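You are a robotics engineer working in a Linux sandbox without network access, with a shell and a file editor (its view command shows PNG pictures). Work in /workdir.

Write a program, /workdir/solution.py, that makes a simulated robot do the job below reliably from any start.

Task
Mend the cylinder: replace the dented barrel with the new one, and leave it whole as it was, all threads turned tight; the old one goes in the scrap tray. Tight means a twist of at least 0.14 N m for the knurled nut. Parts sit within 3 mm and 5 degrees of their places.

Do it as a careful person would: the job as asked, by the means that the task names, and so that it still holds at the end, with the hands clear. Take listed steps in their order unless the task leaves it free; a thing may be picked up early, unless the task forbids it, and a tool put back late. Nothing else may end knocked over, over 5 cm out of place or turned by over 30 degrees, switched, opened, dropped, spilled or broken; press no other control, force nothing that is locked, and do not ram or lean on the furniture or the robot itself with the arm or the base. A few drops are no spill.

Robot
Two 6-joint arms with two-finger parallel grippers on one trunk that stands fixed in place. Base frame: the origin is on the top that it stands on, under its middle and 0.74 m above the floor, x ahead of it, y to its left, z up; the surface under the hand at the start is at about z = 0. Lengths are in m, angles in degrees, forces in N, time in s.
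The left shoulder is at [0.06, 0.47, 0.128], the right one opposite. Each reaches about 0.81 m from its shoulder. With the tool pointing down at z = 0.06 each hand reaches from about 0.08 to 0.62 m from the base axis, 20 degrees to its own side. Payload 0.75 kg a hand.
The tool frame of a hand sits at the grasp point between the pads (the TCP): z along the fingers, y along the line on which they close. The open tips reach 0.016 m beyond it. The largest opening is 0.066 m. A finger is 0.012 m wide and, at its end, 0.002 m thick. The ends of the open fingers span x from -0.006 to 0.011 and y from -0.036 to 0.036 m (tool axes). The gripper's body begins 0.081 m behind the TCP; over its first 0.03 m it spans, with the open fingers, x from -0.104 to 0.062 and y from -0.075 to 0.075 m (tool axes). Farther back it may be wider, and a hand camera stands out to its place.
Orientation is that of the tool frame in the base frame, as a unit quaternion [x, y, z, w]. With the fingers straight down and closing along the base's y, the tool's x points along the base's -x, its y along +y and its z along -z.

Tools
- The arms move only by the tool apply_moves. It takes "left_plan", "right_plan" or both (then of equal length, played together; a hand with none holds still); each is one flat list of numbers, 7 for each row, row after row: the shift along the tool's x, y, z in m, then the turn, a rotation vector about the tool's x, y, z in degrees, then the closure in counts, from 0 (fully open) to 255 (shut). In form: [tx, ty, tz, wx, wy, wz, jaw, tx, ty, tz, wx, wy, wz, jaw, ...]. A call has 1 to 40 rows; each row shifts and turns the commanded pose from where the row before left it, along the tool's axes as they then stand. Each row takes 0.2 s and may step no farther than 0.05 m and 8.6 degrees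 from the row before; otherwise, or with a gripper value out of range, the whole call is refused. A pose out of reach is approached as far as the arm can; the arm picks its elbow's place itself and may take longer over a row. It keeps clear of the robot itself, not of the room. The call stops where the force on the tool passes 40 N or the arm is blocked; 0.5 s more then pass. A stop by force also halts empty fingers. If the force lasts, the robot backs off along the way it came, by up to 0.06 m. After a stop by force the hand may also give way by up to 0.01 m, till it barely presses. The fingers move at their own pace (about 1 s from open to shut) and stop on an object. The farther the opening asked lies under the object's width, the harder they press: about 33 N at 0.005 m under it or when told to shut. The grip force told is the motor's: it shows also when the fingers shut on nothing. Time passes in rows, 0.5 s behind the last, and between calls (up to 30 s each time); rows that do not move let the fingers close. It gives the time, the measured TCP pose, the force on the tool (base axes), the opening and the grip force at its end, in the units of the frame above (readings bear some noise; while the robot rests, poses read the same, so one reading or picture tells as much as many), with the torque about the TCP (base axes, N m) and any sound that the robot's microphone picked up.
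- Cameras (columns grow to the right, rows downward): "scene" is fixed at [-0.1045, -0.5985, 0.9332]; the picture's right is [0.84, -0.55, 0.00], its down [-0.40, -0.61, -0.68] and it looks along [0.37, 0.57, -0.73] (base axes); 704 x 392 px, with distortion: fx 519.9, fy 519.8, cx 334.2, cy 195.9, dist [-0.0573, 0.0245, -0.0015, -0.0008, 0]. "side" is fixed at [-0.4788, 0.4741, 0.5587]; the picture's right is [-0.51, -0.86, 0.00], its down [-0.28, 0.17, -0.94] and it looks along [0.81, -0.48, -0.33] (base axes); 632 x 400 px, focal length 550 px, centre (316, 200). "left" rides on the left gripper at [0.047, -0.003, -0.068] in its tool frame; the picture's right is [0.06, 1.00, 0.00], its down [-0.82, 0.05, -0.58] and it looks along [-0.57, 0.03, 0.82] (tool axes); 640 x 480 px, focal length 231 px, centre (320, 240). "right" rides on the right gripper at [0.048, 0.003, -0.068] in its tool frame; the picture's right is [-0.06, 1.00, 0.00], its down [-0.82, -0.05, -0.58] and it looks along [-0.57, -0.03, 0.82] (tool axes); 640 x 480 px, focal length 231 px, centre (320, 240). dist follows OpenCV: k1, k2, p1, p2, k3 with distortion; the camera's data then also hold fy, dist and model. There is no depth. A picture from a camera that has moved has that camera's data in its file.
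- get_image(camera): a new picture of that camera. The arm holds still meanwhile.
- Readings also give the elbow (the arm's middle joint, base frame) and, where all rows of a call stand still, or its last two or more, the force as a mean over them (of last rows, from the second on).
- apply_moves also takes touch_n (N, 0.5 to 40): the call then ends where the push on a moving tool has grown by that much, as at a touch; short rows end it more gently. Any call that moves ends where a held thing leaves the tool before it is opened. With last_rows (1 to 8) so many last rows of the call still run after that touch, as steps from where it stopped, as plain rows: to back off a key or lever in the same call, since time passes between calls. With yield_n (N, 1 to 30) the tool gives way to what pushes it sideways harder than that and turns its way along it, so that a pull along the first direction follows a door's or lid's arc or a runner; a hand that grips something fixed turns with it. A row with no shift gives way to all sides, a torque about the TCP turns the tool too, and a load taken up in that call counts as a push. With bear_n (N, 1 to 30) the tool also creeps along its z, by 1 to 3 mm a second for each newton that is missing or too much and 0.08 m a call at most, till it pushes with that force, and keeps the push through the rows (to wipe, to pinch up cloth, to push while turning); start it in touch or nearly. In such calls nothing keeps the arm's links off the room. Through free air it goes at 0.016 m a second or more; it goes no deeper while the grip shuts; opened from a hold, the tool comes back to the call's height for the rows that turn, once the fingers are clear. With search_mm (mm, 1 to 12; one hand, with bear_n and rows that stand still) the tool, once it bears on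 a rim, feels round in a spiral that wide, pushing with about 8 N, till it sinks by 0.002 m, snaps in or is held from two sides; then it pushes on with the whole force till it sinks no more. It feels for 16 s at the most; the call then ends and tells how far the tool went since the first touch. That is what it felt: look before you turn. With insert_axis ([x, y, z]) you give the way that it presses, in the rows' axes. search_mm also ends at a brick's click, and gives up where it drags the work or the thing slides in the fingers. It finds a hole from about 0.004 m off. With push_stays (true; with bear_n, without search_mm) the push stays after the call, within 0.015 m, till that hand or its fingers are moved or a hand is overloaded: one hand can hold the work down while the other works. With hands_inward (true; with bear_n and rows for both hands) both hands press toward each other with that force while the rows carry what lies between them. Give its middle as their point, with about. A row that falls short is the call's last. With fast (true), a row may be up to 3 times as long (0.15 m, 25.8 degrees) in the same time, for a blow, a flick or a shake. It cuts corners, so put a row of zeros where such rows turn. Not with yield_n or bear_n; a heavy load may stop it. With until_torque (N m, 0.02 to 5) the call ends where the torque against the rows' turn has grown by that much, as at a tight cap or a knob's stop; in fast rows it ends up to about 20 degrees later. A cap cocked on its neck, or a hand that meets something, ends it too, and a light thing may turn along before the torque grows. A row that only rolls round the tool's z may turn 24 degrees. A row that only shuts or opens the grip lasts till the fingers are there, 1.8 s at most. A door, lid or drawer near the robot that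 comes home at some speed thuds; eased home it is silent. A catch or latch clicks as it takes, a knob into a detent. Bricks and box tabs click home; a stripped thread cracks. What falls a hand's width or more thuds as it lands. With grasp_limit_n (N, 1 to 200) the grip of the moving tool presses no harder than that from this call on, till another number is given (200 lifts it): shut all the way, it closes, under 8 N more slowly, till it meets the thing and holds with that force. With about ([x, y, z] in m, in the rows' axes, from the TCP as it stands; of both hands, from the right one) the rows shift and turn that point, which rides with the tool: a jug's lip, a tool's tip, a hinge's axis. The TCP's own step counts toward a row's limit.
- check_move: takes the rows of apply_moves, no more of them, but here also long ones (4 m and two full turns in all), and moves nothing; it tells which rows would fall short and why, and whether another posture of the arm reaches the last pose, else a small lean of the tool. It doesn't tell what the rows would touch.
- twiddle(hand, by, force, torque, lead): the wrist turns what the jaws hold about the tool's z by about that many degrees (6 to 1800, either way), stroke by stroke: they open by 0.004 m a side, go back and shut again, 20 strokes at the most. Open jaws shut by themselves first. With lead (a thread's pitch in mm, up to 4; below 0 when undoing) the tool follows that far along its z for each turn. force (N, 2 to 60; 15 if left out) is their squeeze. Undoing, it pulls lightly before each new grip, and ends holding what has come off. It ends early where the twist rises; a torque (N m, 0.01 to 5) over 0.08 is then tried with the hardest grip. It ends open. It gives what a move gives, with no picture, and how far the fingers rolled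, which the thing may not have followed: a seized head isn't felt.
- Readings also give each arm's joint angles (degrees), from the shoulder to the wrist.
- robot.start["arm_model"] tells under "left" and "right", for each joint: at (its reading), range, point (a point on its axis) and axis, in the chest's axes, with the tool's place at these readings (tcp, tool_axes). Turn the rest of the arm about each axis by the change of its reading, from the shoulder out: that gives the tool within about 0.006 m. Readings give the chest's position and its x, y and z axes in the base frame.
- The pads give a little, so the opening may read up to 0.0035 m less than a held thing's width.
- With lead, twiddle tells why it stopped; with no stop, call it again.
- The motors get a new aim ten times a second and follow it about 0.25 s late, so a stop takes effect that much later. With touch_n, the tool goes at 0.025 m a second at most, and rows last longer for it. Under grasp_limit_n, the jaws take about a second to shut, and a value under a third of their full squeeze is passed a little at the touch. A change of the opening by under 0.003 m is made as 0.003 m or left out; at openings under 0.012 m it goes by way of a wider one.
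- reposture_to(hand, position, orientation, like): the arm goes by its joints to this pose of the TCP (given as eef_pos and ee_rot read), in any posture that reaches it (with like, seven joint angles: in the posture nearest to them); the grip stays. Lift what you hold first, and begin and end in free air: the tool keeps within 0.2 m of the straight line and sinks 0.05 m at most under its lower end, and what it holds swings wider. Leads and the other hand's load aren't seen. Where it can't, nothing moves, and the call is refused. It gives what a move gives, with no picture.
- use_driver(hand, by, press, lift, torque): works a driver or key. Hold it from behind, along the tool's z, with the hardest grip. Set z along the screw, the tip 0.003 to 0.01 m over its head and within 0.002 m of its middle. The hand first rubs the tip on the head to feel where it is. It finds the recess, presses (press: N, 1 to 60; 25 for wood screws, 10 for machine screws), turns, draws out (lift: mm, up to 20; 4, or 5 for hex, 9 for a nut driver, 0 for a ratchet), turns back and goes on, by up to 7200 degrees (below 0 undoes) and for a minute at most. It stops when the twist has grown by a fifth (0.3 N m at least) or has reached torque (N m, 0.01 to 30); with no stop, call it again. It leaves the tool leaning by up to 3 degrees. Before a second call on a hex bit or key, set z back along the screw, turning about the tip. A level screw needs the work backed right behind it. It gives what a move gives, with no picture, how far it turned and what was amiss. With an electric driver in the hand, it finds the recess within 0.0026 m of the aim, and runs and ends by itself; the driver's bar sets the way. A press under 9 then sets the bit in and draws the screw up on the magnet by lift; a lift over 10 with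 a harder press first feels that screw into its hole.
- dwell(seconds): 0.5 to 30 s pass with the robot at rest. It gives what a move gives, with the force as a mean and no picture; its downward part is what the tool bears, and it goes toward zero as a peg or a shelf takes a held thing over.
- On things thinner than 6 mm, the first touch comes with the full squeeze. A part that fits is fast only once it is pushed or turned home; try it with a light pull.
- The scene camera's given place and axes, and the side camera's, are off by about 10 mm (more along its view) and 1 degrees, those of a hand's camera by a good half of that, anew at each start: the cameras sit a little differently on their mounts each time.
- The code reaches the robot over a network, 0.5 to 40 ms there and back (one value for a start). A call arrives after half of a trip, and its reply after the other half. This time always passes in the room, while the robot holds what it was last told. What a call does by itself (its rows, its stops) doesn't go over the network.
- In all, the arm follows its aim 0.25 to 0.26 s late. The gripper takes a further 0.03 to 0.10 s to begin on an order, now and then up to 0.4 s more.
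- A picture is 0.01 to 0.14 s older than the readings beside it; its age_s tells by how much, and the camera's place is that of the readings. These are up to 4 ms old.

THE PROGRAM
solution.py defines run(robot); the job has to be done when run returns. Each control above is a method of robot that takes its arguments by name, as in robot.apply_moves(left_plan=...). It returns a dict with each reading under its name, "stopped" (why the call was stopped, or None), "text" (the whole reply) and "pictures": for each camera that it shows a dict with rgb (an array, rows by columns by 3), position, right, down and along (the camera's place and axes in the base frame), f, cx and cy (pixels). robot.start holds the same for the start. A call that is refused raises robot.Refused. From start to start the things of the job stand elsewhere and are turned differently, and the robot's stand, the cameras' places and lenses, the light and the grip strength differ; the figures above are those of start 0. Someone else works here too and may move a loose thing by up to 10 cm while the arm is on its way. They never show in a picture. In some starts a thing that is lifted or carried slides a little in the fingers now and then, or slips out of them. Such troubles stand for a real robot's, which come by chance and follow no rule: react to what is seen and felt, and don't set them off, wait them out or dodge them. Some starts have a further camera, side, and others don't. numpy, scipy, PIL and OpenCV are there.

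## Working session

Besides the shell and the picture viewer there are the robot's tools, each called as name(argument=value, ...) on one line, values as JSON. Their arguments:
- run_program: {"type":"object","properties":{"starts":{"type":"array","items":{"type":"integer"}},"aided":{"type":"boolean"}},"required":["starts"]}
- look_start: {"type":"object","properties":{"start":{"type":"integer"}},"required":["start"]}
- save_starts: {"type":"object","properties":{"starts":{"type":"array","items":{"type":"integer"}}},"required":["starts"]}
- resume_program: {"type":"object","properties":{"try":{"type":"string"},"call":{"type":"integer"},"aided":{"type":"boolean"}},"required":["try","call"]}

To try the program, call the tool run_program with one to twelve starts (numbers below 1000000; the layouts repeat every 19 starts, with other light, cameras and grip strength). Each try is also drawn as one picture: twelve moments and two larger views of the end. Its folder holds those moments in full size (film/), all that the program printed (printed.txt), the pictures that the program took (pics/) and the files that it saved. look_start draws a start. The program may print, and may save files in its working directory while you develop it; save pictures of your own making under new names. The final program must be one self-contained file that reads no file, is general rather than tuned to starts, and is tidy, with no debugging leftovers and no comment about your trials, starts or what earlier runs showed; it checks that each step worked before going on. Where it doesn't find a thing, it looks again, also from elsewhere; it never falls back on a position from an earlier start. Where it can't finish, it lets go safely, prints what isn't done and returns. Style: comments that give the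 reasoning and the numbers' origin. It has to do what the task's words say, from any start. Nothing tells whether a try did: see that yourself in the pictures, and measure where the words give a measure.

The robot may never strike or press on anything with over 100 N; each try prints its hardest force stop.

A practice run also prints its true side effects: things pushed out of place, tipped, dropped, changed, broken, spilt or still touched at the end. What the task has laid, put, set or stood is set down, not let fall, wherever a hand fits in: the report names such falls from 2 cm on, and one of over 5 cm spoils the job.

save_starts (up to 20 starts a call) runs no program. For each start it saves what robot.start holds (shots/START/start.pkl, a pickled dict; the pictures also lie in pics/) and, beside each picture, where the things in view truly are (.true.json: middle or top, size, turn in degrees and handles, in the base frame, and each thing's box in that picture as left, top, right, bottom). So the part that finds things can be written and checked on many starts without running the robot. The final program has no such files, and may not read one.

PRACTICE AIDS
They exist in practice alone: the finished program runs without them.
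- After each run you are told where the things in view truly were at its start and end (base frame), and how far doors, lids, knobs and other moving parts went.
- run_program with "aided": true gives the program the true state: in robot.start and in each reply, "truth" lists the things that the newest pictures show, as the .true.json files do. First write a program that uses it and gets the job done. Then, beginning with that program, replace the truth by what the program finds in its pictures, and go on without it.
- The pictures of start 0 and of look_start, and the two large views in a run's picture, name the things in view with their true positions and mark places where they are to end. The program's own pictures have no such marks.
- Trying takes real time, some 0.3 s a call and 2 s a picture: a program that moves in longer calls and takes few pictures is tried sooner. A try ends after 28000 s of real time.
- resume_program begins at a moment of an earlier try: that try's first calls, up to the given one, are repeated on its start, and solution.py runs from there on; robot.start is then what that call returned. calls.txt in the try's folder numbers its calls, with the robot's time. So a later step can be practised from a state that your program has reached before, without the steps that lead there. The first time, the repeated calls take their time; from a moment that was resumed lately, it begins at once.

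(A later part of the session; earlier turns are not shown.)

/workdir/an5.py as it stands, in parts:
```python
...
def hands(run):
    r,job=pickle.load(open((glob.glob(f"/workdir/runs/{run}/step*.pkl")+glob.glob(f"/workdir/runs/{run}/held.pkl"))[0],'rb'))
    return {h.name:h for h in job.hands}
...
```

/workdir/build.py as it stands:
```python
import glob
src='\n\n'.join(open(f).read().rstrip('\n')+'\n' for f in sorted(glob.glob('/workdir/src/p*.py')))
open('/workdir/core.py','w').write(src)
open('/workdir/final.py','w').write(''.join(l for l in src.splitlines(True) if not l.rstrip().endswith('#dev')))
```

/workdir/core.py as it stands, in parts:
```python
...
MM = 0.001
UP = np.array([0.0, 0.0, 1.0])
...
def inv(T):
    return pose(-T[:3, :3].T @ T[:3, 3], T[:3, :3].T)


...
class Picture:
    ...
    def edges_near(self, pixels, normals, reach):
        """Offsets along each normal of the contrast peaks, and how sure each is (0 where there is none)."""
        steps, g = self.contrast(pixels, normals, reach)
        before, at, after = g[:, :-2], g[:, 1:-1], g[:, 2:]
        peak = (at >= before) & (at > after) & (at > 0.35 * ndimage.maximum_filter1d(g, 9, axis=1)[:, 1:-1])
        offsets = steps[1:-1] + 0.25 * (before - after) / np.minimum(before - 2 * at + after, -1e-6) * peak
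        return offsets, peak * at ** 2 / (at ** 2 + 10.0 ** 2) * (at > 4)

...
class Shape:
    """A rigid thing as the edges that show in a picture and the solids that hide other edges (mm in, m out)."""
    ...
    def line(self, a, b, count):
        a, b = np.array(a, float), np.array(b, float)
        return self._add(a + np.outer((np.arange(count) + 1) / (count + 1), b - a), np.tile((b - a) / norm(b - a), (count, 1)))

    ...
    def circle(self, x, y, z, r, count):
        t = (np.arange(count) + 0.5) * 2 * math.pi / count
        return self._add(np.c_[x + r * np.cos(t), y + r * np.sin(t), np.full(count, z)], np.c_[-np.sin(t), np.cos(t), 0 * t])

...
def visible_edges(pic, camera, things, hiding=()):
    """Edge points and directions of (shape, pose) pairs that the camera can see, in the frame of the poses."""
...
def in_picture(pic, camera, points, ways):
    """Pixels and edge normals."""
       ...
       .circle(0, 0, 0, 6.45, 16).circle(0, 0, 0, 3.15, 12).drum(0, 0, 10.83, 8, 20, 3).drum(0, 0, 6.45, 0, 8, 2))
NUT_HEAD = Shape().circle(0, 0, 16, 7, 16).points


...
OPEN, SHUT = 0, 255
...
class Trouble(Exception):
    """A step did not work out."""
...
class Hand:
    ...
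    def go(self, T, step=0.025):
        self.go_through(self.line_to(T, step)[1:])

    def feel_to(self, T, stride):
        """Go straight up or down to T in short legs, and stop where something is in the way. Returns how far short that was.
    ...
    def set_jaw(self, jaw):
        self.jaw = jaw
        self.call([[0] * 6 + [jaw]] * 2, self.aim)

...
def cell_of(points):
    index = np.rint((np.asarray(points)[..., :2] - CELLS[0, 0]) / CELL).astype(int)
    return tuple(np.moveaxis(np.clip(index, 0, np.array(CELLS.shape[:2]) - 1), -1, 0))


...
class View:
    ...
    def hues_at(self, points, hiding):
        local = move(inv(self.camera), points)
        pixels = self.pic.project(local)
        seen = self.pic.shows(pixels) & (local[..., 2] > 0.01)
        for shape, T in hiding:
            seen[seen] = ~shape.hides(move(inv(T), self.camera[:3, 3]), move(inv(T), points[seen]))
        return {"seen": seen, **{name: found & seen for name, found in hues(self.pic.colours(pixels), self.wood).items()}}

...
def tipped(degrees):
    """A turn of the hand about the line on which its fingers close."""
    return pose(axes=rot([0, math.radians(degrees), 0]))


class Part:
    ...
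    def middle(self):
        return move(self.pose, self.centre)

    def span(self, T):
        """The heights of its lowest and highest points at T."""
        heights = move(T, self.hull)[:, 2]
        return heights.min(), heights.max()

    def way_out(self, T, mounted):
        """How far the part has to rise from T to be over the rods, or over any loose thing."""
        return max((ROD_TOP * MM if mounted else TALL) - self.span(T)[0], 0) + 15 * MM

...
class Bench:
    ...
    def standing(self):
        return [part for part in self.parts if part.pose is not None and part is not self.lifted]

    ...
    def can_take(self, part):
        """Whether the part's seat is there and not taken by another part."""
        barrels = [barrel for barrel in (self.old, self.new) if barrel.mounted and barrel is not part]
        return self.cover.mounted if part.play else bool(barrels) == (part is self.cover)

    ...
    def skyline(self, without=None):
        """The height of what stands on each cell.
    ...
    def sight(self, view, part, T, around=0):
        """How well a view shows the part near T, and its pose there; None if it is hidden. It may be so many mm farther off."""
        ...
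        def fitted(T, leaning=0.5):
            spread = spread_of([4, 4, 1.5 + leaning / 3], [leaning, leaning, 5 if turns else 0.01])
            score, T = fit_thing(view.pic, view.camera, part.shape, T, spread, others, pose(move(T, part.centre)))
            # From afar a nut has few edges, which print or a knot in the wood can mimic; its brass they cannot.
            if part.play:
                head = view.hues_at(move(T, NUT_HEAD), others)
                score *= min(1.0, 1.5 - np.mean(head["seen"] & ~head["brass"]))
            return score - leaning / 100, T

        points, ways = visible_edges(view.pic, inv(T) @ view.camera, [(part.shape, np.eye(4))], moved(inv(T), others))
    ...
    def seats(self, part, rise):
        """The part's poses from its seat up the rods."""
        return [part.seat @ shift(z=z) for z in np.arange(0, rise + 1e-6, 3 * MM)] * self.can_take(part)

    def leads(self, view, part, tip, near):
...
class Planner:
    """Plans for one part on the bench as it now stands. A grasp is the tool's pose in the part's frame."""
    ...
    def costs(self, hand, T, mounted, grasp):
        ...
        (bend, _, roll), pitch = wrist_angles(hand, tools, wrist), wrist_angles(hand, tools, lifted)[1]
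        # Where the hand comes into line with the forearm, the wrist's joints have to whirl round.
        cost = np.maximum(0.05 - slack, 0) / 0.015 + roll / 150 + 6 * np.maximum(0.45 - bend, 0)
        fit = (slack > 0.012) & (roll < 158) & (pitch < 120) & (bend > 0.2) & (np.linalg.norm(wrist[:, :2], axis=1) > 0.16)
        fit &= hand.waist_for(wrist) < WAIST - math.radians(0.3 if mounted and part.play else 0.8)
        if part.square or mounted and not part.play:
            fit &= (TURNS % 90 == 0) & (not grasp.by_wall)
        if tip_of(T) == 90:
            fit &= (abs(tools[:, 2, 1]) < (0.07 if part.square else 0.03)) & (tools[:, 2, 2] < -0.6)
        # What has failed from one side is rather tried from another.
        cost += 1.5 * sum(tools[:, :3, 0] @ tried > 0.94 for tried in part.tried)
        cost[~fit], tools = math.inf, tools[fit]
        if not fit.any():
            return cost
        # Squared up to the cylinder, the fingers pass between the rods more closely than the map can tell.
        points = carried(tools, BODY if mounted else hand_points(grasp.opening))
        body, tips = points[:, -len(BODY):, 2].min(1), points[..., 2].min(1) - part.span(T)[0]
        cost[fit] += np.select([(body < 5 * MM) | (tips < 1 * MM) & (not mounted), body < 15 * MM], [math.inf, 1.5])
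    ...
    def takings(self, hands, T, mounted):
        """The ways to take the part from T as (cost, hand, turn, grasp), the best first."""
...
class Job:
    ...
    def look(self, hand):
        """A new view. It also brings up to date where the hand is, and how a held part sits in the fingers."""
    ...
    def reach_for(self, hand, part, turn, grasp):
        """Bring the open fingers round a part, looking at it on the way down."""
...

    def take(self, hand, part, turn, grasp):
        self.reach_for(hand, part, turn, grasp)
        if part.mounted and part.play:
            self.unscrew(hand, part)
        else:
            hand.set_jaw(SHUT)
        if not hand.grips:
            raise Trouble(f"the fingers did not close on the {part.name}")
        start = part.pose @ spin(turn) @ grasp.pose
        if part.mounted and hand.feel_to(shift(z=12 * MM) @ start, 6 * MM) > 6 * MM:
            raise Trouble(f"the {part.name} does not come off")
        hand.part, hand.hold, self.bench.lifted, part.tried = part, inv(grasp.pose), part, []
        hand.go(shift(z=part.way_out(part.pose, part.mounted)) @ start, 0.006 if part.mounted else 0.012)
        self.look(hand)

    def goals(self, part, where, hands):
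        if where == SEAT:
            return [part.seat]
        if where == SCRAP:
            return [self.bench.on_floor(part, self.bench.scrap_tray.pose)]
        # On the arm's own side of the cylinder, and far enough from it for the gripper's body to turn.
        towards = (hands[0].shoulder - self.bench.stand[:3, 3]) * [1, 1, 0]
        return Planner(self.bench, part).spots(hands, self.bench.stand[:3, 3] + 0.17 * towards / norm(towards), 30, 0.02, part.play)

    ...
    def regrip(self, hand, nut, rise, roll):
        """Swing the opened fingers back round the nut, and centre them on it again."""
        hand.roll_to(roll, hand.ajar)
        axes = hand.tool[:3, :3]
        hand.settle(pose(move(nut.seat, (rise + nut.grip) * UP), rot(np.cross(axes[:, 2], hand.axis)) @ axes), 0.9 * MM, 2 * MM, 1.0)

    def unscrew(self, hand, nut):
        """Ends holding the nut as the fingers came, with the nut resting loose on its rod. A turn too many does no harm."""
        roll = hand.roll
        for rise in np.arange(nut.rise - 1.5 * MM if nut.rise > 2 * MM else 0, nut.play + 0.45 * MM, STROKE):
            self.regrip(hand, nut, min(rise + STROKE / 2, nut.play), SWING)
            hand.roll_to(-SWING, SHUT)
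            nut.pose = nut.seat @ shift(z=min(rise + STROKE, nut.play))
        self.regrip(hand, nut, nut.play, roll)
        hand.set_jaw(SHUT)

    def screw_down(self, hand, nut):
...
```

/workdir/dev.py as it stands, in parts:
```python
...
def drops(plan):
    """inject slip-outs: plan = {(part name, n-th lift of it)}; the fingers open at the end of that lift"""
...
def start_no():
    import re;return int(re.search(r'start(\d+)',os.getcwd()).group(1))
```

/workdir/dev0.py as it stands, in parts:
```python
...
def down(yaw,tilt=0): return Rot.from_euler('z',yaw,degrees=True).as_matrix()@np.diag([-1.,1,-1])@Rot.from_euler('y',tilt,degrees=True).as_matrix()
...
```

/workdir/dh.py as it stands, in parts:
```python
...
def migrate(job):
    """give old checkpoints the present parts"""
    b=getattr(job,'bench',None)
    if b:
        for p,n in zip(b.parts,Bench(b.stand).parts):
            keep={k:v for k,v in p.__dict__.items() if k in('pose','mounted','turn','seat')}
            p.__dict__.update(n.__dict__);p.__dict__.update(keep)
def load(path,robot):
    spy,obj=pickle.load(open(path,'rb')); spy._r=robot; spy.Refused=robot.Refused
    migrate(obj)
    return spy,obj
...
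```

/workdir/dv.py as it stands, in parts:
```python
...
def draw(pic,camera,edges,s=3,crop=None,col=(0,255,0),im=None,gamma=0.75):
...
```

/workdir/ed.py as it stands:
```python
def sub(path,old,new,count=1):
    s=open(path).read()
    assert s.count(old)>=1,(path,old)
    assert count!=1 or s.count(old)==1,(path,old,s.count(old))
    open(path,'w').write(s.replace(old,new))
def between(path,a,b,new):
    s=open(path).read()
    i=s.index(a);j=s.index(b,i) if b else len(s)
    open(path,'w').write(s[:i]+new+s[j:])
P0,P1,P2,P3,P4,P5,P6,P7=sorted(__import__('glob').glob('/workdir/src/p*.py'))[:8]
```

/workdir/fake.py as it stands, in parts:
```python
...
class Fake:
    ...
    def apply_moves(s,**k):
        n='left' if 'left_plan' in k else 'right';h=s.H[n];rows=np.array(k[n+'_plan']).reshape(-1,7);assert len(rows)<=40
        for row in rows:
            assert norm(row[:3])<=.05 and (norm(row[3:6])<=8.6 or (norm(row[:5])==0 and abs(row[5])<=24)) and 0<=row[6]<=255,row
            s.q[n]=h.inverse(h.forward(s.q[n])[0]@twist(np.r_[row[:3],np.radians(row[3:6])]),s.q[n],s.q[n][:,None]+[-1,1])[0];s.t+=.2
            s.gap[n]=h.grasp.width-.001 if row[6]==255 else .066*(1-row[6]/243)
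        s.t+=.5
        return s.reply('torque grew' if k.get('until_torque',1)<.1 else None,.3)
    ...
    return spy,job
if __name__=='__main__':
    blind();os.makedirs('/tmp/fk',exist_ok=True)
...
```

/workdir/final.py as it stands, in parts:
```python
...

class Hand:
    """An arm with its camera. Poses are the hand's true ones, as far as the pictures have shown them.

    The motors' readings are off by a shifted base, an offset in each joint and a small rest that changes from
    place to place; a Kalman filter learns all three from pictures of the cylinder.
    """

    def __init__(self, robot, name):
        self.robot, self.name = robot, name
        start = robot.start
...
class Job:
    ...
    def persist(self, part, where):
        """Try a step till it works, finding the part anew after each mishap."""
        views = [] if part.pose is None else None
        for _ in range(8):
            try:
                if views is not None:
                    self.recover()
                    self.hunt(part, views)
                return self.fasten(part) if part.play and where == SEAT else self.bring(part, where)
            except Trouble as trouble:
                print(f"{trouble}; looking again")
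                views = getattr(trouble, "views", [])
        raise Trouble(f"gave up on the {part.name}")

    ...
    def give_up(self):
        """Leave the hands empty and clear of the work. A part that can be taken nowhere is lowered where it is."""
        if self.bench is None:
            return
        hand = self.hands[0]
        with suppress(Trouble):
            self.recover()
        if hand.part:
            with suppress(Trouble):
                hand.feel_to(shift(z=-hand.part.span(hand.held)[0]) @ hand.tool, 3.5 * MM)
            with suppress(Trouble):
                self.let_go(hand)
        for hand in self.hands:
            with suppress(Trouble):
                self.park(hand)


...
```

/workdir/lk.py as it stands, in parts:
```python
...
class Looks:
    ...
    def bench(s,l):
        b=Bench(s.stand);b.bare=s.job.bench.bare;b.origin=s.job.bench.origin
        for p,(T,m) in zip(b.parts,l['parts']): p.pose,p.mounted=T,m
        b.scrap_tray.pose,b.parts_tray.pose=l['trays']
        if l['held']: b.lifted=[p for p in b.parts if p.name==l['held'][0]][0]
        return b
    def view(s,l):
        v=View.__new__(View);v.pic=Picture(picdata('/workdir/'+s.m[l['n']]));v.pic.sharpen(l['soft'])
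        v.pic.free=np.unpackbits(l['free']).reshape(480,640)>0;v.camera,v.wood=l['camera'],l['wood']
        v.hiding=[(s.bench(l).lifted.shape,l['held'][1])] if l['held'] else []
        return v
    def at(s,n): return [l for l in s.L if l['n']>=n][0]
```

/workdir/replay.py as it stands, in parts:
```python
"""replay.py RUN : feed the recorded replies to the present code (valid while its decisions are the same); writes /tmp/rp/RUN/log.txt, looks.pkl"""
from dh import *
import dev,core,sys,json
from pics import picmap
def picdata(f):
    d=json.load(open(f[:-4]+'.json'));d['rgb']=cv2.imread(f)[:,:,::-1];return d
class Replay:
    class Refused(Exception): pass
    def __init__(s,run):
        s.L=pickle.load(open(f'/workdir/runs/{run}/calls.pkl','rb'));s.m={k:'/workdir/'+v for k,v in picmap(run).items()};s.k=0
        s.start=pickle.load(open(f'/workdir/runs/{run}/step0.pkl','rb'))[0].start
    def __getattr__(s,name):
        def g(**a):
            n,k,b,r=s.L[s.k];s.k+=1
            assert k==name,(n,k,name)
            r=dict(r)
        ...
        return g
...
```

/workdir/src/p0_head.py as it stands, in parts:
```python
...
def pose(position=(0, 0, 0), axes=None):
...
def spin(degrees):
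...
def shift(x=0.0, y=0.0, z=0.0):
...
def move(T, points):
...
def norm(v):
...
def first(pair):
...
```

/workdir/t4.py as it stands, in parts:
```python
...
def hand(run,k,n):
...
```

```bash
cd /workdir && cat > solution.py <<'E'
import numpy as np
def run(robot):
    def nut(r): return [(t['centre'],t['yaw'],t['tilt']) for t in r.get('truth') or [] if 'nut' in t['name'] and t['centre'][2]>.172]
    def do(rows,tag):
        r=robot.apply_moves(left_plan=[float(x) for row in rows for x in row])
        print(tag,np.round(np.array(r['left_eef_pos'])*1e3,1),r['left_joint angles'][6],r['left_force'],r['left_moment'][2],r['left_finger_gap'],nut(r),(r['stopped'] or '')[:40])
        return r['stopped']
    do([[0]*6+[255]]*2,'shut')
    for k in range(7):
        if do([[0,0,-.003,0,0,0,255]],k): break
E
```

```text
(no output)
```

resume_program(try="028_start38", call=93, aided=true)

```text
start 38: the program ran to its end; ended at 210 s after 8 calls; force stops 0; side effects: cyl nut3 is still touched; picture: runs/030_start38/film.png
truly, at the start (base frame, m): new barrel middle [0.325, 0.144, 0.035], turned -49.0 degrees; end cover middle [0.235, 0.075, 0.149], turned -90.0 degrees; knurled nut middle [0.212, 0.098, 0.17], turned -90.0 degrees; knurled nut middle [0.258, 0.098, 0.17], turned -90.0 degrees; knurled nut middle [0.212, 0.052, 0.17], turned -90.0 degrees; knurled nut middle [0.258, 0.052, 0.17], turned -90.0 degrees; dented barrel middle [0.235, 0.075, 0.105], turned -90.0 degrees; scrap tray top [0.319, -0.163, 0.004], turned -79.0 degrees; leaflet middle [0.512, 0.198, 0.133], turned -83.0 degrees; blue parts tray middle [0.255, 0.395, 0.008], turned -90.0 degrees; scrap tray middle [0.319, -0.163, 0.018], turned -79.0 degrees
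truly, at the end (base frame, m): new barrel middle [0.325, 0.144, 0.035], turned -49.0 degrees; end cover middle [0.235, 0.075, 0.149], turned -90.0 degrees; knurled nut middle [0.212, 0.098, 0.17], turned -90.0 degrees; knurled nut middle [0.258, 0.098, 0.17], turned -90.0 degrees; knurled nut middle [0.211, 0.051, 0.195], turned 97.0 degrees; knurled nut middle [0.258, 0.052, 0.17], turned -90.0 degrees; dented barrel middle [0.235, 0.075, 0.105], turned -90.0 degrees; scrap tray top [0.319, -0.163, 0.004], turned -79.0 degrees; scrap tray middle [0.319, -0.163, 0.018], turned -79.0 degrees; leaflet middle [0.512, 0.198, 0.133], turned -83.0 degrees; blue parts tray middle [0.255, 0.395, 0.008], turned -90.0 degrees
shut [219.8  57.7 181. ] -167.6 [0.6, 0.4, 0.3] -0.02 0.0205 [([0.212, 0.052, 0.176], 97.0, 0)] 
0 [219.9  57.6 182.4] -167.6 [-2.1, 5.5, -2.8] -0.02 0.0205 [([0.212, 0.052, 0.177], 97.0, 0)] 
1 [220.   57.2 185.3] -167.6 [-1.5, 4.4, -3.8] 0.02 0.0205 [([0.212, 0.052, 0.18], 97.0, 0)] 
2 [219.6  57.  188.3] -167.6 [-1.3, 6.0, -4.3] -0.04 0.0205 [([0.212, 0.051, 0.183], 97.0, 0)] 
3 [219.3  57.1 191.1] -167.6 [-0.7, 4.6, -3.7] -0.06 0.0205 [([0.212, 0.051, 0.186], 97.0, 0)] 
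4 [219.4  56.8 194.7] -167.6 [-1.3, 5.0, -4.1] -0.03 0.0205 [([0.211, 0.051, 0.19], 97.0, 0)] 
5 [219.4  56.3 197.6] -167.6 [-1.6, 5.2, -4.3] -0.05 0.0205 [([0.211, 0.051, 0.193], 97.0, 0)] 
6 [219.1  56.9 199.8] -167.6 [-1.6, 5.5, -5.1] -0.05 0.0205 [([0.211, 0.051, 0.195], 97.0, 0)]
```

```bash
cd /workdir && show(){ awk -v a=$2 -v b=$3 '$1+0>=a && $1+0<=b' runs/028_start$1/log.txt | grep  'TAKE\|PUT\|SAY\|search\|DROP\|False\|STEP\|hold 0.[0-6]' | cut -c1-150; }; echo 41; show 41 295 460; echo 45; show 45 325 375; echo 50; show 50 310 470; echo 38; show 38 385 450; for s in 58 40 44 51 55; do echo $s; grep -A12 DROP runs/028_start$s/log.txt | grep 'DROP\|search' | cut -c1-120; done
```

```text
41
306 t586    confirm dented barrel True 0.77 [-0.3 0.1 -0.2|-0.0 -0.0 -0.0] False (0.242 -0.170 0.0038 101)
306 t586 STEP 6 new barrel onto the cylinder
306 t586  TAKE new barrel left turn 213 tilt 6 WALL (0.168 0.120 -0.0011 -3)
310 t598    confirm new barrel True 0.80 [-0.4 0.1 0.8|0.0 -0.0 -0.0] False (0.168 0.120 -0.0004 -3)
312 t600    confirm new barrel True 0.71 [-0.2 0.2 0.3|-0.0 0.0 -0.0] False (0.168 0.120 -0.0000 -3)
319 t609 SAY stopped in row 9 (left hand): the held thing left the tool; the commanded pose is now the measured one; looking again
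332 t638   search new barrel  0.70 (0.135 0.183 0.0254 axis 127 TIP 90)
343 t679   search new barrel  0.71 (0.135 0.183 0.0260 axis 127 TIP 90)
348 t715   search new barrel near 0.65 (0.135 0.183 0.0255 axis 128 TIP 89)
348 t715  TAKE new barrel left turn 180 tilt 120  (0.135 0.183 0.0255 axis 128 TIP 89)
353 t723    confirm new barrel True 0.68 [1.1 -0.3 -0.3|-0.1 -0.1 0.0] False (0.136 0.183 0.0244 axis 128 TIP 89)
355 t725    confirm new barrel True 0.65 [-0.3 -0.0 0.1|0.0 -0.0 0.0] False (0.136 0.183 0.0247 axis 128 TIP 89)
371 t743  PUT new barrel onto the cylinder via
386 t762    confirm new barrel True 0.74 [-1.1 0.7 0.1|-0.4 0.0 0.0] False (0.443 0.335 0.0265 axis 60 TIP 89)
386 t762  TAKE new barrel left turn 180 tilt 45  (0.443 0.335 0.0265 axis 60 TIP 89)
390 t771    confirm new barrel False 0.58
390 t771 SAY the new barrel is not where it was; looking again
403 t804   search new barrel  0.63 (0.444 0.337 0.0243 axis 59 TIP 89)
414 t847   search new barrel  0.63 (0.444 0.337 0.0243 axis 59 TIP 89)
418 t882   search new barrel near 0.73 (0.444 0.335 0.0266 axis 60 TIP 89)
418 t882  TAKE new barrel left turn 0 tilt 45  (0.444 0.335 0.0266 axis 60 TIP 89)
421 t889    confirm new barrel True 0.75 [1.3 0.3 0.4|0.2 -0.1 -0.0] False (0.444 0.336 0.0254 axis 60 TIP 89)
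423 t891    confirm new barrel True 0.80 [-0.8 -0.2 0.6|-0.1 0.1 0.0] False (0.444 0.336 0.0262 axis 60 TIP 89)
435 t905    hold 0.64 [-0.3 0.1 -0.1|-0.2 -0.2 0.2] 0.0507
435 t905  PUT new barrel onto the cylinder via
452 t928    confirm new barrel True 0.83 [-0.0 0.1 0.3|-0.0 0.0 0.0] False (0.460 0.365 0.0005 -83)
452 t928  TAKE new barrel left turn 66 tilt 0  (0.460 0.365 0.0005 -83)
456 t935    confirm new barrel True 0.76 [0.8 0.4 -0.9|0.0 -0.0 0.0] False (0.460 0.364 -0.0005 -83)
458 t936    confirm new barrel True 0.73 [0.1 -0.5 0.5|-0.0 0.0 0.0] False (0.460 0.364 0.0000 -83)
45
333 t651  DROP new barrel (0.141 0.092 0.0856 -99)
337 t655 SAY the new barrel has slipped out of the fingers; looking again
350 t683   search new barrel  0.72 (0.091 -0.013 0.0263 axis 108 TIP 90)
350 t683 SAY no hand reaches the new barrel; looking again
361 t718   search new barrel  0.71 (0.090 -0.014 0.0264 axis 109 TIP 90)
372 t759   search new barrel  0.76 (0.090 -0.011 0.0241 axis 108 TIP 90)
372 t759 SAY no hand reaches the new barrel; looking again
50
316 t609  DROP new barrel (0.342 0.109 0.0806 -34)
320 t613 SAY the new barrel has slipped out of the fingers; looking again
333 t640   search new barrel  0.75 (0.335 0.161 0.0232 axis 95 TIP 90)
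337 t659   search new barrel near 0.60 (0.334 0.162 0.0270 axis 95 TIP 90)
337 t659  TAKE new barrel left turn 0 tilt 75  (0.334 0.162 0.0270 axis 95 TIP 90)
341 t673    locate left False 0.64 [0.0 0.0 0.0|0.0 0.0 0.0]
341 t673    confirm new barrel True 0.72 [0.5 1.3 -0.3|0.6 -0.2 0.0] False (0.333 0.162 0.0265 axis 94 TIP 90)
343 t675    confirm new barrel True 0.67 [-0.2 -0.7 0.3|-0.3 -0.3 -0.0] False (0.334 0.162 0.0267 axis 94 TIP 90)
353 t687  PUT new barrel onto the cylinder via
366 t704    confirm new barrel True 0.67 [-0.8 1.3 -0.5|0.2 -0.2 0.0] False (0.340 0.247 0.0268 axis 30 TIP 89)
366 t704  TAKE new barrel left turn 3 tilt 45  (0.340 0.247 0.0268 axis 30 TIP 89)
370 t711    confirm new barrel True 0.77 [1.3 -0.4 0.4|0.0 0.2 -0.0] False (0.340 0.247 0.0255 axis 30 TIP 90)
372 t712    confirm new barrel True 0.75 [-0.7 0.4 -0.1|-0.2 -0.1 -0.0] False (0.340 0.247 0.0262 axis 30 TIP 90)
385 t727  PUT new barrel onto the cylinder via
388 t734    hold 0.67 [0.1 -0.0 0.0|0.0 0.0 -0.0] 0.0508
398 t747    confirm new barrel True 0.79 [-1.7 0.3 -0.8|-0.0 -0.0 0.0] False (0.371 0.265 -0.0004 -121)
398 t747  TAKE new barrel left turn 84 tilt 0  (0.371 0.265 -0.0004 -121)
402 t754    confirm new barrel True 0.80 [1.6 0.4 -0.8|0.0 -0.0 -0.0] False (0.371 0.264 -0.0012 -121)
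404 t756    confirm new barrel True 0.77 [-0.2 -0.2 1.0|-0.0 -0.0 0.0] False (0.371 0.264 -0.0002 -121)
415 t768  PUT new barrel onto the cylinder 
443 t800 STEP 7 end cover onto the cylinder
443 t800  TAKE end cover left turn 270 tilt 0  (0.266 0.292 0.0057 -1)
448 t806    confirm end cover True 0.86 [-0.1 -0.7 -1.1|0.0 0.0 -0.1] False (0.266 0.291 0.0046 -1)
450 t808    confirm end cover True 0.85 [0.1 -0.3 -0.1|-0.0 -0.0 -0.0] False (0.266 0.291 0.0045 -1)
458 t817    locate left False 0.66 [0.0 0.0 0.0|0.0 0.0 0.0]
458 t817  PUT end cover onto the cylinder 
38
397 t777    confirm dented barrel True 0.85 [0.1 0.3 -0.3|-0.0 -0.0 0.0] False (0.330 -0.172 0.0039 -83)
397 t777 STEP 6 new barrel onto the cylinder
397 t777  TAKE new barrel left turn 357 tilt 0  (0.330 0.134 -0.0016 1)
402 t789    confirm new barrel True 0.88 [-0.3 0.1 1.3|-0.0 0.0 0.0] False (0.329 0.134 -0.0003 1)
404 t790    confirm new barrel False 0.09
404 t790 SAY the new barrel is not where it was; looking again
417 t818   search new barrel  0.79 (0.334 0.082 -0.0010 1)
421 t829   search new barrel near 0.74 (0.335 0.082 -0.0001 1)
421 t829  TAKE new barrel left turn 27 tilt 6  (0.335 0.082 -0.0001 1)
424 t832    confirm new barrel True 0.92 [-0.2 -0.2 -0.4|-0.0 0.0 -0.0] False (0.335 0.082 -0.0005 1)
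426 t833    confirm new barrel True 0.83 [-0.1 0.3 0.7|0.0 -0.0 -0.0] False (0.335 0.082 0.0001 1)
436 t845  PUT new barrel onto the cylinder 
58
265 t525  DROP end cover (0.221 0.134 0.1893 -89)
280 t555   search end cover  0.93 (0.222 0.134 0.1403 0)
283 t567   search end cover near 0.88 (0.222 0.133 0.1400 0)
40
300 t583  DROP dented barrel (0.233 0.032 0.1838 92)
315 t613   search dented barrel  0.79 (0.234 0.030 0.0717 3)
319 t627   search dented barrel near 0.77 (0.233 0.032 0.0710 3)
44
348 t644  DROP end cover (0.224 0.285 0.0910 -88)
365 t677   search end cover  0.91 (0.242 0.278 0.0042 1)
369 t690   search end cover near 0.88 (0.243 0.278 0.0042 1)
51
354 t633  DROP end cover (0.279 0.251 0.0900 -92)
371 t666   search end cover  0.77 (0.279 0.246 0.0046 -1)
55
263 t542  DROP end cover (0.188 -0.022 0.1883 89)
279 t574   search end cover  0.89 (0.188 -0.023 0.1390 0)
282 t585   search end cover near 0.88 (0.188 -0.023 0.1402 0)
330 t650  DROP dented barrel (0.187 -0.024 0.1846 89)
345 t680   search dented barrel  0.85 (0.187 -0.022 0.0693 0)
348 t688   search dented barrel near 0.86 (0.188 -0.023 0.0699 0)
```

```bash
cd /workdir && python3 - <<'E'
from ed import *
sub(P5,"        return [part.seat @ shift(z=z) for z in np.arange(0, rise + 1e-6, 3 * MM)] * self.can_take(part)\n",
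       "        return [part.seat @ shift(z=z) for z in np.arange(0, rise + 1e-6, 3 * MM) if self.can_take(part)]\n")
sub(P5,'''            return score - leaning / 100, T
''','''            # The fit may have slid onto another part of the same kind.
            if any(norm(other.middle - move(T, part.centre)) < 15 * MM for other in self.standing() if other is not part):
                score = 0.0
            return score - leaning / 100, T
''')
between(P7,"    def take(self, hand, part, turn, grasp):","    def goals(",'''    def draw(self, hand, part, start):
        """Grip a part. If it is on the rods, returns whether it follows a light pull."""
        hand.set_jaw(SHUT)
        if not hand.grips:
            raise Trouble(f"the fingers did not close on the {part.name}")
        return not part.mounted or hand.feel_to(shift(z=12 * MM) @ start, 4 * MM) < 6 * MM

    def take(self, hand, part, turn, grasp):
        self.reach_for(hand, part, turn, grasp)
        inside, on_thread = spin(turn) @ grasp.pose, part.mounted and part.play
        # A nut that only rests on its rod can bind if it is turned back, so one that looks loose is pulled first.
        free = not (on_thread and part.rise < part.play - 1.5 * MM) and self.draw(hand, part, part.pose @ inside)
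        if on_thread and not free:
            self.unscrew(hand, part)
            free = self.draw(hand, part, part.pose @ inside)
        if not free:
            raise Trouble(f"the {part.name} does not come off")
        hand.part, hand.hold, self.bench.lifted, part.tried = part, inv(grasp.pose), part, []
        hand.go(shift(z=part.way_out(part.pose, part.mounted)) @ part.pose @ inside, 0.006 if part.mounted else 0.012)
        self.look(hand)

''')
sub(P7,'''        self.regrip(hand, nut, nut.play, roll)
        hand.set_jaw(SHUT)
''','''        self.regrip(hand, nut, nut.play, roll)
''')
sub(P7,'"""Ends holding the nut as the fingers came, with the nut resting loose on its rod. A turn too many does no harm."""','"""Ends with the fingers as they came, and the nut resting loose on its rod. A turn too many does no harm."""')
E
python3 build.py; cat lk.py dv.py | head -70
```

```text
"""recorded looks as Views"""
from dh import *
from replay import picdata,picmap
import copy
class Looks:
    def __init__(s,run):
        s.run=run;s.L=pickle.load(open(f'/workdir/runs/{run}/looks.pkl','rb'));s.m=picmap(run)
        spy,s.job=pickle.load(open(f'/workdir/runs/{run}/step0.pkl','rb'));migrate(s.job);s.stand=s.job.bench.stand
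        c=[t for t in spy.start['truth'] if t['name']=='end cover'][0]['centre']
        s.off=s.stand[:2,3]-c[:2];s.yaw=wrap(heading(s.stand)-[t for t in spy.start['truth'] if t['name']=='end cover'][0]['yaw'],90);s.c=np.array(c)
    def to_map(s,p): return s.stand[:3,3]*[1,1,0]+spin(s.yaw)[:3,:3]@(np.array(p)-s.c*[1,1,0])
    def bench(s,l):
        b=Bench(s.stand);b.bare=s.job.bench.bare;b.origin=s.job.bench.origin
        for p,(T,m) in zip(b.parts,l['parts']): p.pose,p.mounted=T,m
        b.scrap_tray.pose,b.parts_tray.pose=l['trays']
        if l['held']: b.lifted=[p for p in b.parts if p.name==l['held'][0]][0]
        return b
    def view(s,l):
        v=View.__new__(View);v.pic=Picture(picdata('/workdir/'+s.m[l['n']]));v.pic.sharpen(l['soft'])
        v.pic.free=np.unpackbits(l['free']).reshape(480,640)>0;v.camera,v.wood=l['camera'],l['wood']
        v.hiding=[(s.bench(l).lifted.shape,l['held'][1])] if l['held'] else []
        return v
    def at(s,n): return [l for l in s.L if l['n']>=n][0]
from core import *
import pickle
np.set_printoptions(precision=4,suppress=True,linewidth=200)
def draw(pic,camera,edges,s=3,crop=None,col=(0,255,0),im=None,gamma=0.75):
    if im is None:
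        im=cv2.resize(((pic.rgb[:,:,::-1]/255.)**gamma*255).astype(np.uint8),None,fx=s,fy=s,interpolation=cv2.INTER_CUBIC)
    if len(edges[0]):
        px,n=in_picture(pic,camera,*edges)
        for p in px: cv2.circle(im,(int((p[0]+.5)*s),int((p[1]+.5)*s)),1,col,-1)
    if crop: return im[crop[1]*s:crop[3]*s,crop[0]*s:crop[2]*s]
    return im
```

```bash
cd /workdir && cat > ov.py <<'E'
"""ov.py RUN:call:partidx ... -> overlay of a part's edges (green supported, red not) -> v/m.png"""
from lk import *
def overlay(K,n,idx,s=4,T=None):
    l=K.at(n);v=K.view(l);b=K.bench(l);p=b.parts[idx];T=p.pose if T is None else T
    sc,T=b.sight(v,p,T,6)
    others=[(STAND,b.stand)]+[(o.shape,o.pose) for o in b.standing() if o is not p]+v.hiding
    pts,ways=visible_edges(v.pic,v.camera,[(p.shape,T)],others);px,nm=in_picture(v.pic,v.camera,pts,ways)
    off,sure=v.pic.edges_near(px,nm,2);ok=np.minimum(1.5*(sure*np.exp(-.5*(off/.7)**2)).max(1),1)
    c=px.mean(0).astype(int);h=int(max(np.ptp(px,axis=0).max()/2+10,30));s=240/h
    M=np.array([[s,0,240-s*c[0]],[0,s,240-s*c[1]]]);im=cv2.warpAffine(v.pic.rgb[:,:,::-1],M,(480,480),flags=cv2.INTER_CUBIC)
    for q,o in zip(px,ok): cv2.circle(im,tuple(np.rint(M@np.r_[q,1]).astype(int)),2,(0,int(255*o),int(255*(1-o))),-1)
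    cv2.putText(im,'%s %d %.2f'%(K.run,l['n'],sc),(3,14),0,.5,(0,255,255));return im
if __name__=='__main__':
    Ks={};ims=[]
    for a in sys.argv[1:]:
        r,n,i=a.split(':');Ks.setdefault(r,None);Ks[r]=Ks[r] or Looks(r);ims.append(overlay(Ks[r],int(n),int(i)))
    while len(ims)%3: ims.append(ims[0]*0)
    cv2.imwrite('v/m.png',np.vstack([np.hstack(ims[k:k+3]) for k in range(0,len(ims),3)]))
E
python3 ov.py 028_start41:353:1 028_start41:355:1 028_start41:390:1 028_start50:341:1 028_start50:343:1 028_start50:366:1
```

```text
(no output)
```

View /workdir/v/m.png

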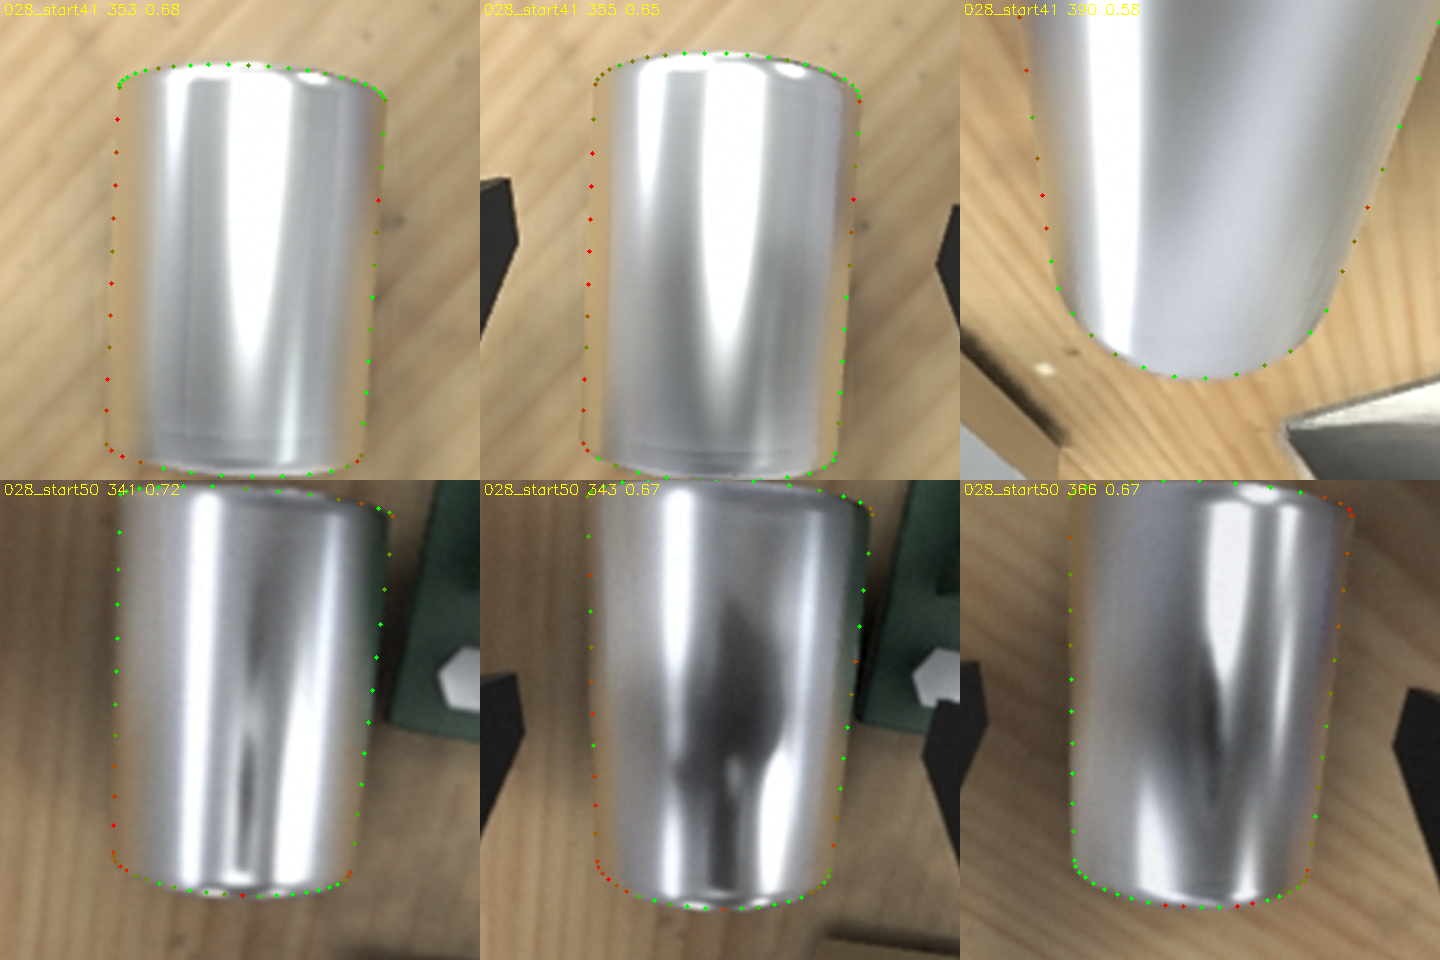

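```bash
cd /workdir && python3 - <<'E'
from ed import *
sub(P5,'''            # The fit may have slid onto''','''            # On its side the polished barrel mirrors the wood along its outline, which then hardly shows, but never along its crest.
            if part.tube and turns:
                score += 0.12 - 0.2 * np.mean(view.hues_at(move(T, BARREL_AXIS) + part.radius * UP, others)["wood"])
            # The fit may have slid onto''')
sub(P2,'NUT_HEAD = Shape().circle(0, 0, 16, 7, 16).points\n','NUT_HEAD, BARREL_AXIS = Shape().circle(0, 0, 16, 7, 16).points, Shape().line((0, 0, 0), (0, 0, 70), 12).points\n')
E
python3 build.py; cat > t15.py <<'E'
"""how many lying poses round the barrel's first place can be taken"""
from lk import *
import time
def test(run,N=40,idx=1,tip=90,rad=.1):
    spy,job=pickle.load(open(f'runs/{run}/step6.pkl','rb'));migrate(job);b=job.bench;p=b.parts[idx];home=p.middle.copy()
    rng=np.random.default_rng(1);sky=b.skyline(without=p);out=[];n=0
    while n<N:
        a=rng.uniform(0,6.28);c=home[:2]+rad*math.sqrt(rng.uniform())*np.array([math.cos(a),math.sin(a)])
        T=shift(*c)@spin(rng.uniform(0,360))@tipped(tip)@pose(-p.centre);T=shift(z=-p.span(T)[0])@T
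        pts=move(T,np.r_[p.hull,p.hull*[1,1,0]+p.centre])
        if (pts[:,2]<sky[cell_of(pts)]-.001).any(): continue
        n+=1;p.pose=T;p.mounted=False
        ways=Planner(b,p).takings(job.hands,T,False);out.append((c-b.origin[:2,3],math.degrees(math.atan2(T[1,2],T[0,2])),ways[0][0] if ways else None))
    bad=[o for o in out if o[2] is None]
    print(run,len(bad),'of',N,' '.join('(%d %d %d)'%(*(o[0]*1e3),o[1]%180) for o in bad[:7]))
if __name__=='__main__':
    for s in (41,44,45,51,52,56,50,38): test('028_start%d'%s)
E
time python3 t15.py; python3 -c "
from lk import *
spy,job=pickle.load(open('runs/028_start41/step6.pkl','rb'));print(job.hands[0].hand_length,job.hands[0].arm_length)"
```

```text
028_start41 21 of 40 (57 99 51) (111 184 109) (119 117 145) (169 155 90) (147 146 169) (82 102 91) (164 63 108)
028_start44 24 of 40 (-54 169 51) (0 254 109) (7 186 145) (57 225 90) (8 172 44) (0 148 122) (-29 172 91)
028_start45 23 of 40 (39 88 51) (94 173 109) (65 91 91) (146 53 108) (119 5 101) (148 73 117) (121 56 142)
028_start51 10 of 40 (2 159 51) (129 109 17) (56 244 109) (56 138 122) (28 162 91) (109 123 108) (82 76 101)
028_start52 19 of 40 (3 148 51) (58 233 109) (65 166 145) (113 78 150) (58 127 122) (29 151 91) (110 113 108)
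028_start56 17 of 40 (67 64 51) (122 149 109) (151 140 173) (157 111 169) (93 67 91) (86 24 81) (118 75 47)
028_start50 1 of 40 (421 86 104)
028_start38 0 of 40 
0.19980693181168674 0.6059245343567645
real	0m30.865s
user	0m27.348s
sys	0m3.537s
```

```bash
cd /workdir && python3 - <<'E'
from ed import *
sub(P6,'''            fit &= (abs(tools[:, 2, 1]) < (0.07 if part.square else 0.03)) & (tools[:, 2, 2] < -0.6)
''','''            # The fingers close on the level; round a barrel they may slant by 30 degrees and still pass it on their way down.
            slant = abs(tools[:, 2, 1])
            fit &= (slant < (0.51 if part.tube else 0.07 if part.square else 0.03)) & (tools[:, 2, 2] < -0.6)
            cost += 8 * slant
''')
E
python3 build.py; time python3 t15.py
```

```text
028_start41 2 of 40 (169 155 90) (164 63 108)
028_start44 4 of 40 (-54 169 51) (0 148 122) (-29 172 91) (-36 129 81)
028_start45 4 of 40 (125 61 135) (48 92 106) (144 23 53) (38 99 102)
028_start51 1 of 40 (142 82 57)
028_start52 3 of 40 (29 151 91) (22 108 81) (12 152 106)
028_start56 1 of 40 (157 102 86)
028_start50 0 of 40 
028_start38 0 of 40 
real	0m33.440s
user	0m30.087s
sys	0m3.465s
```

```bash
cd /workdir && python3 - <<'E'
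from ed import *
sub(P7,'''            except Trouble as trouble:
                print(f"{trouble}; looking again")''','''            except MISHAPS as trouble:
                print(f"{trouble}; looking again")''')
sub(P7,'''    except Trouble as trouble:
        job.give_up()''','''    except MISHAPS as trouble:
        job.give_up()''')
sub(P7,"suppress(Trouble)","suppress(*MISHAPS)",count=0)
sub(P3,'''class Hand:
''','''MISHAPS = (Trouble, ValueError)   # a picture that shows too little can leave a fit without a solution


class Hand:
''')
E
python3 build.py; python3 fake.py runs/024_start3/step0.pkl 2>&1 | tail -2; cat > solution.py <<'E'
import sys; sys.path.insert(0,'/workdir')
import dev
C,O,N='end cover','dented barrel','new barrel'
def n(*a): return {('nut %d'%(k//10),k%10) for k in a}
PLAN={57:n(11,31,22),77:n(12,22,32,42),59:n(12,22)|{(C,2)},72:n(21,42,12),74:n(12,32)|{(N,1)},60:n(12,22),63:{(N,1)},64:{(N,1)},69:n(32,42),70:n(42)|{(N,1)},71:{(N,1)},75:n(12)|{(N,1)}}
def run(robot):
    dev.drops(PLAN[dev.start_no()])
    dev.go(robot)
E
```

```text
done 519 957.9000000000606
```

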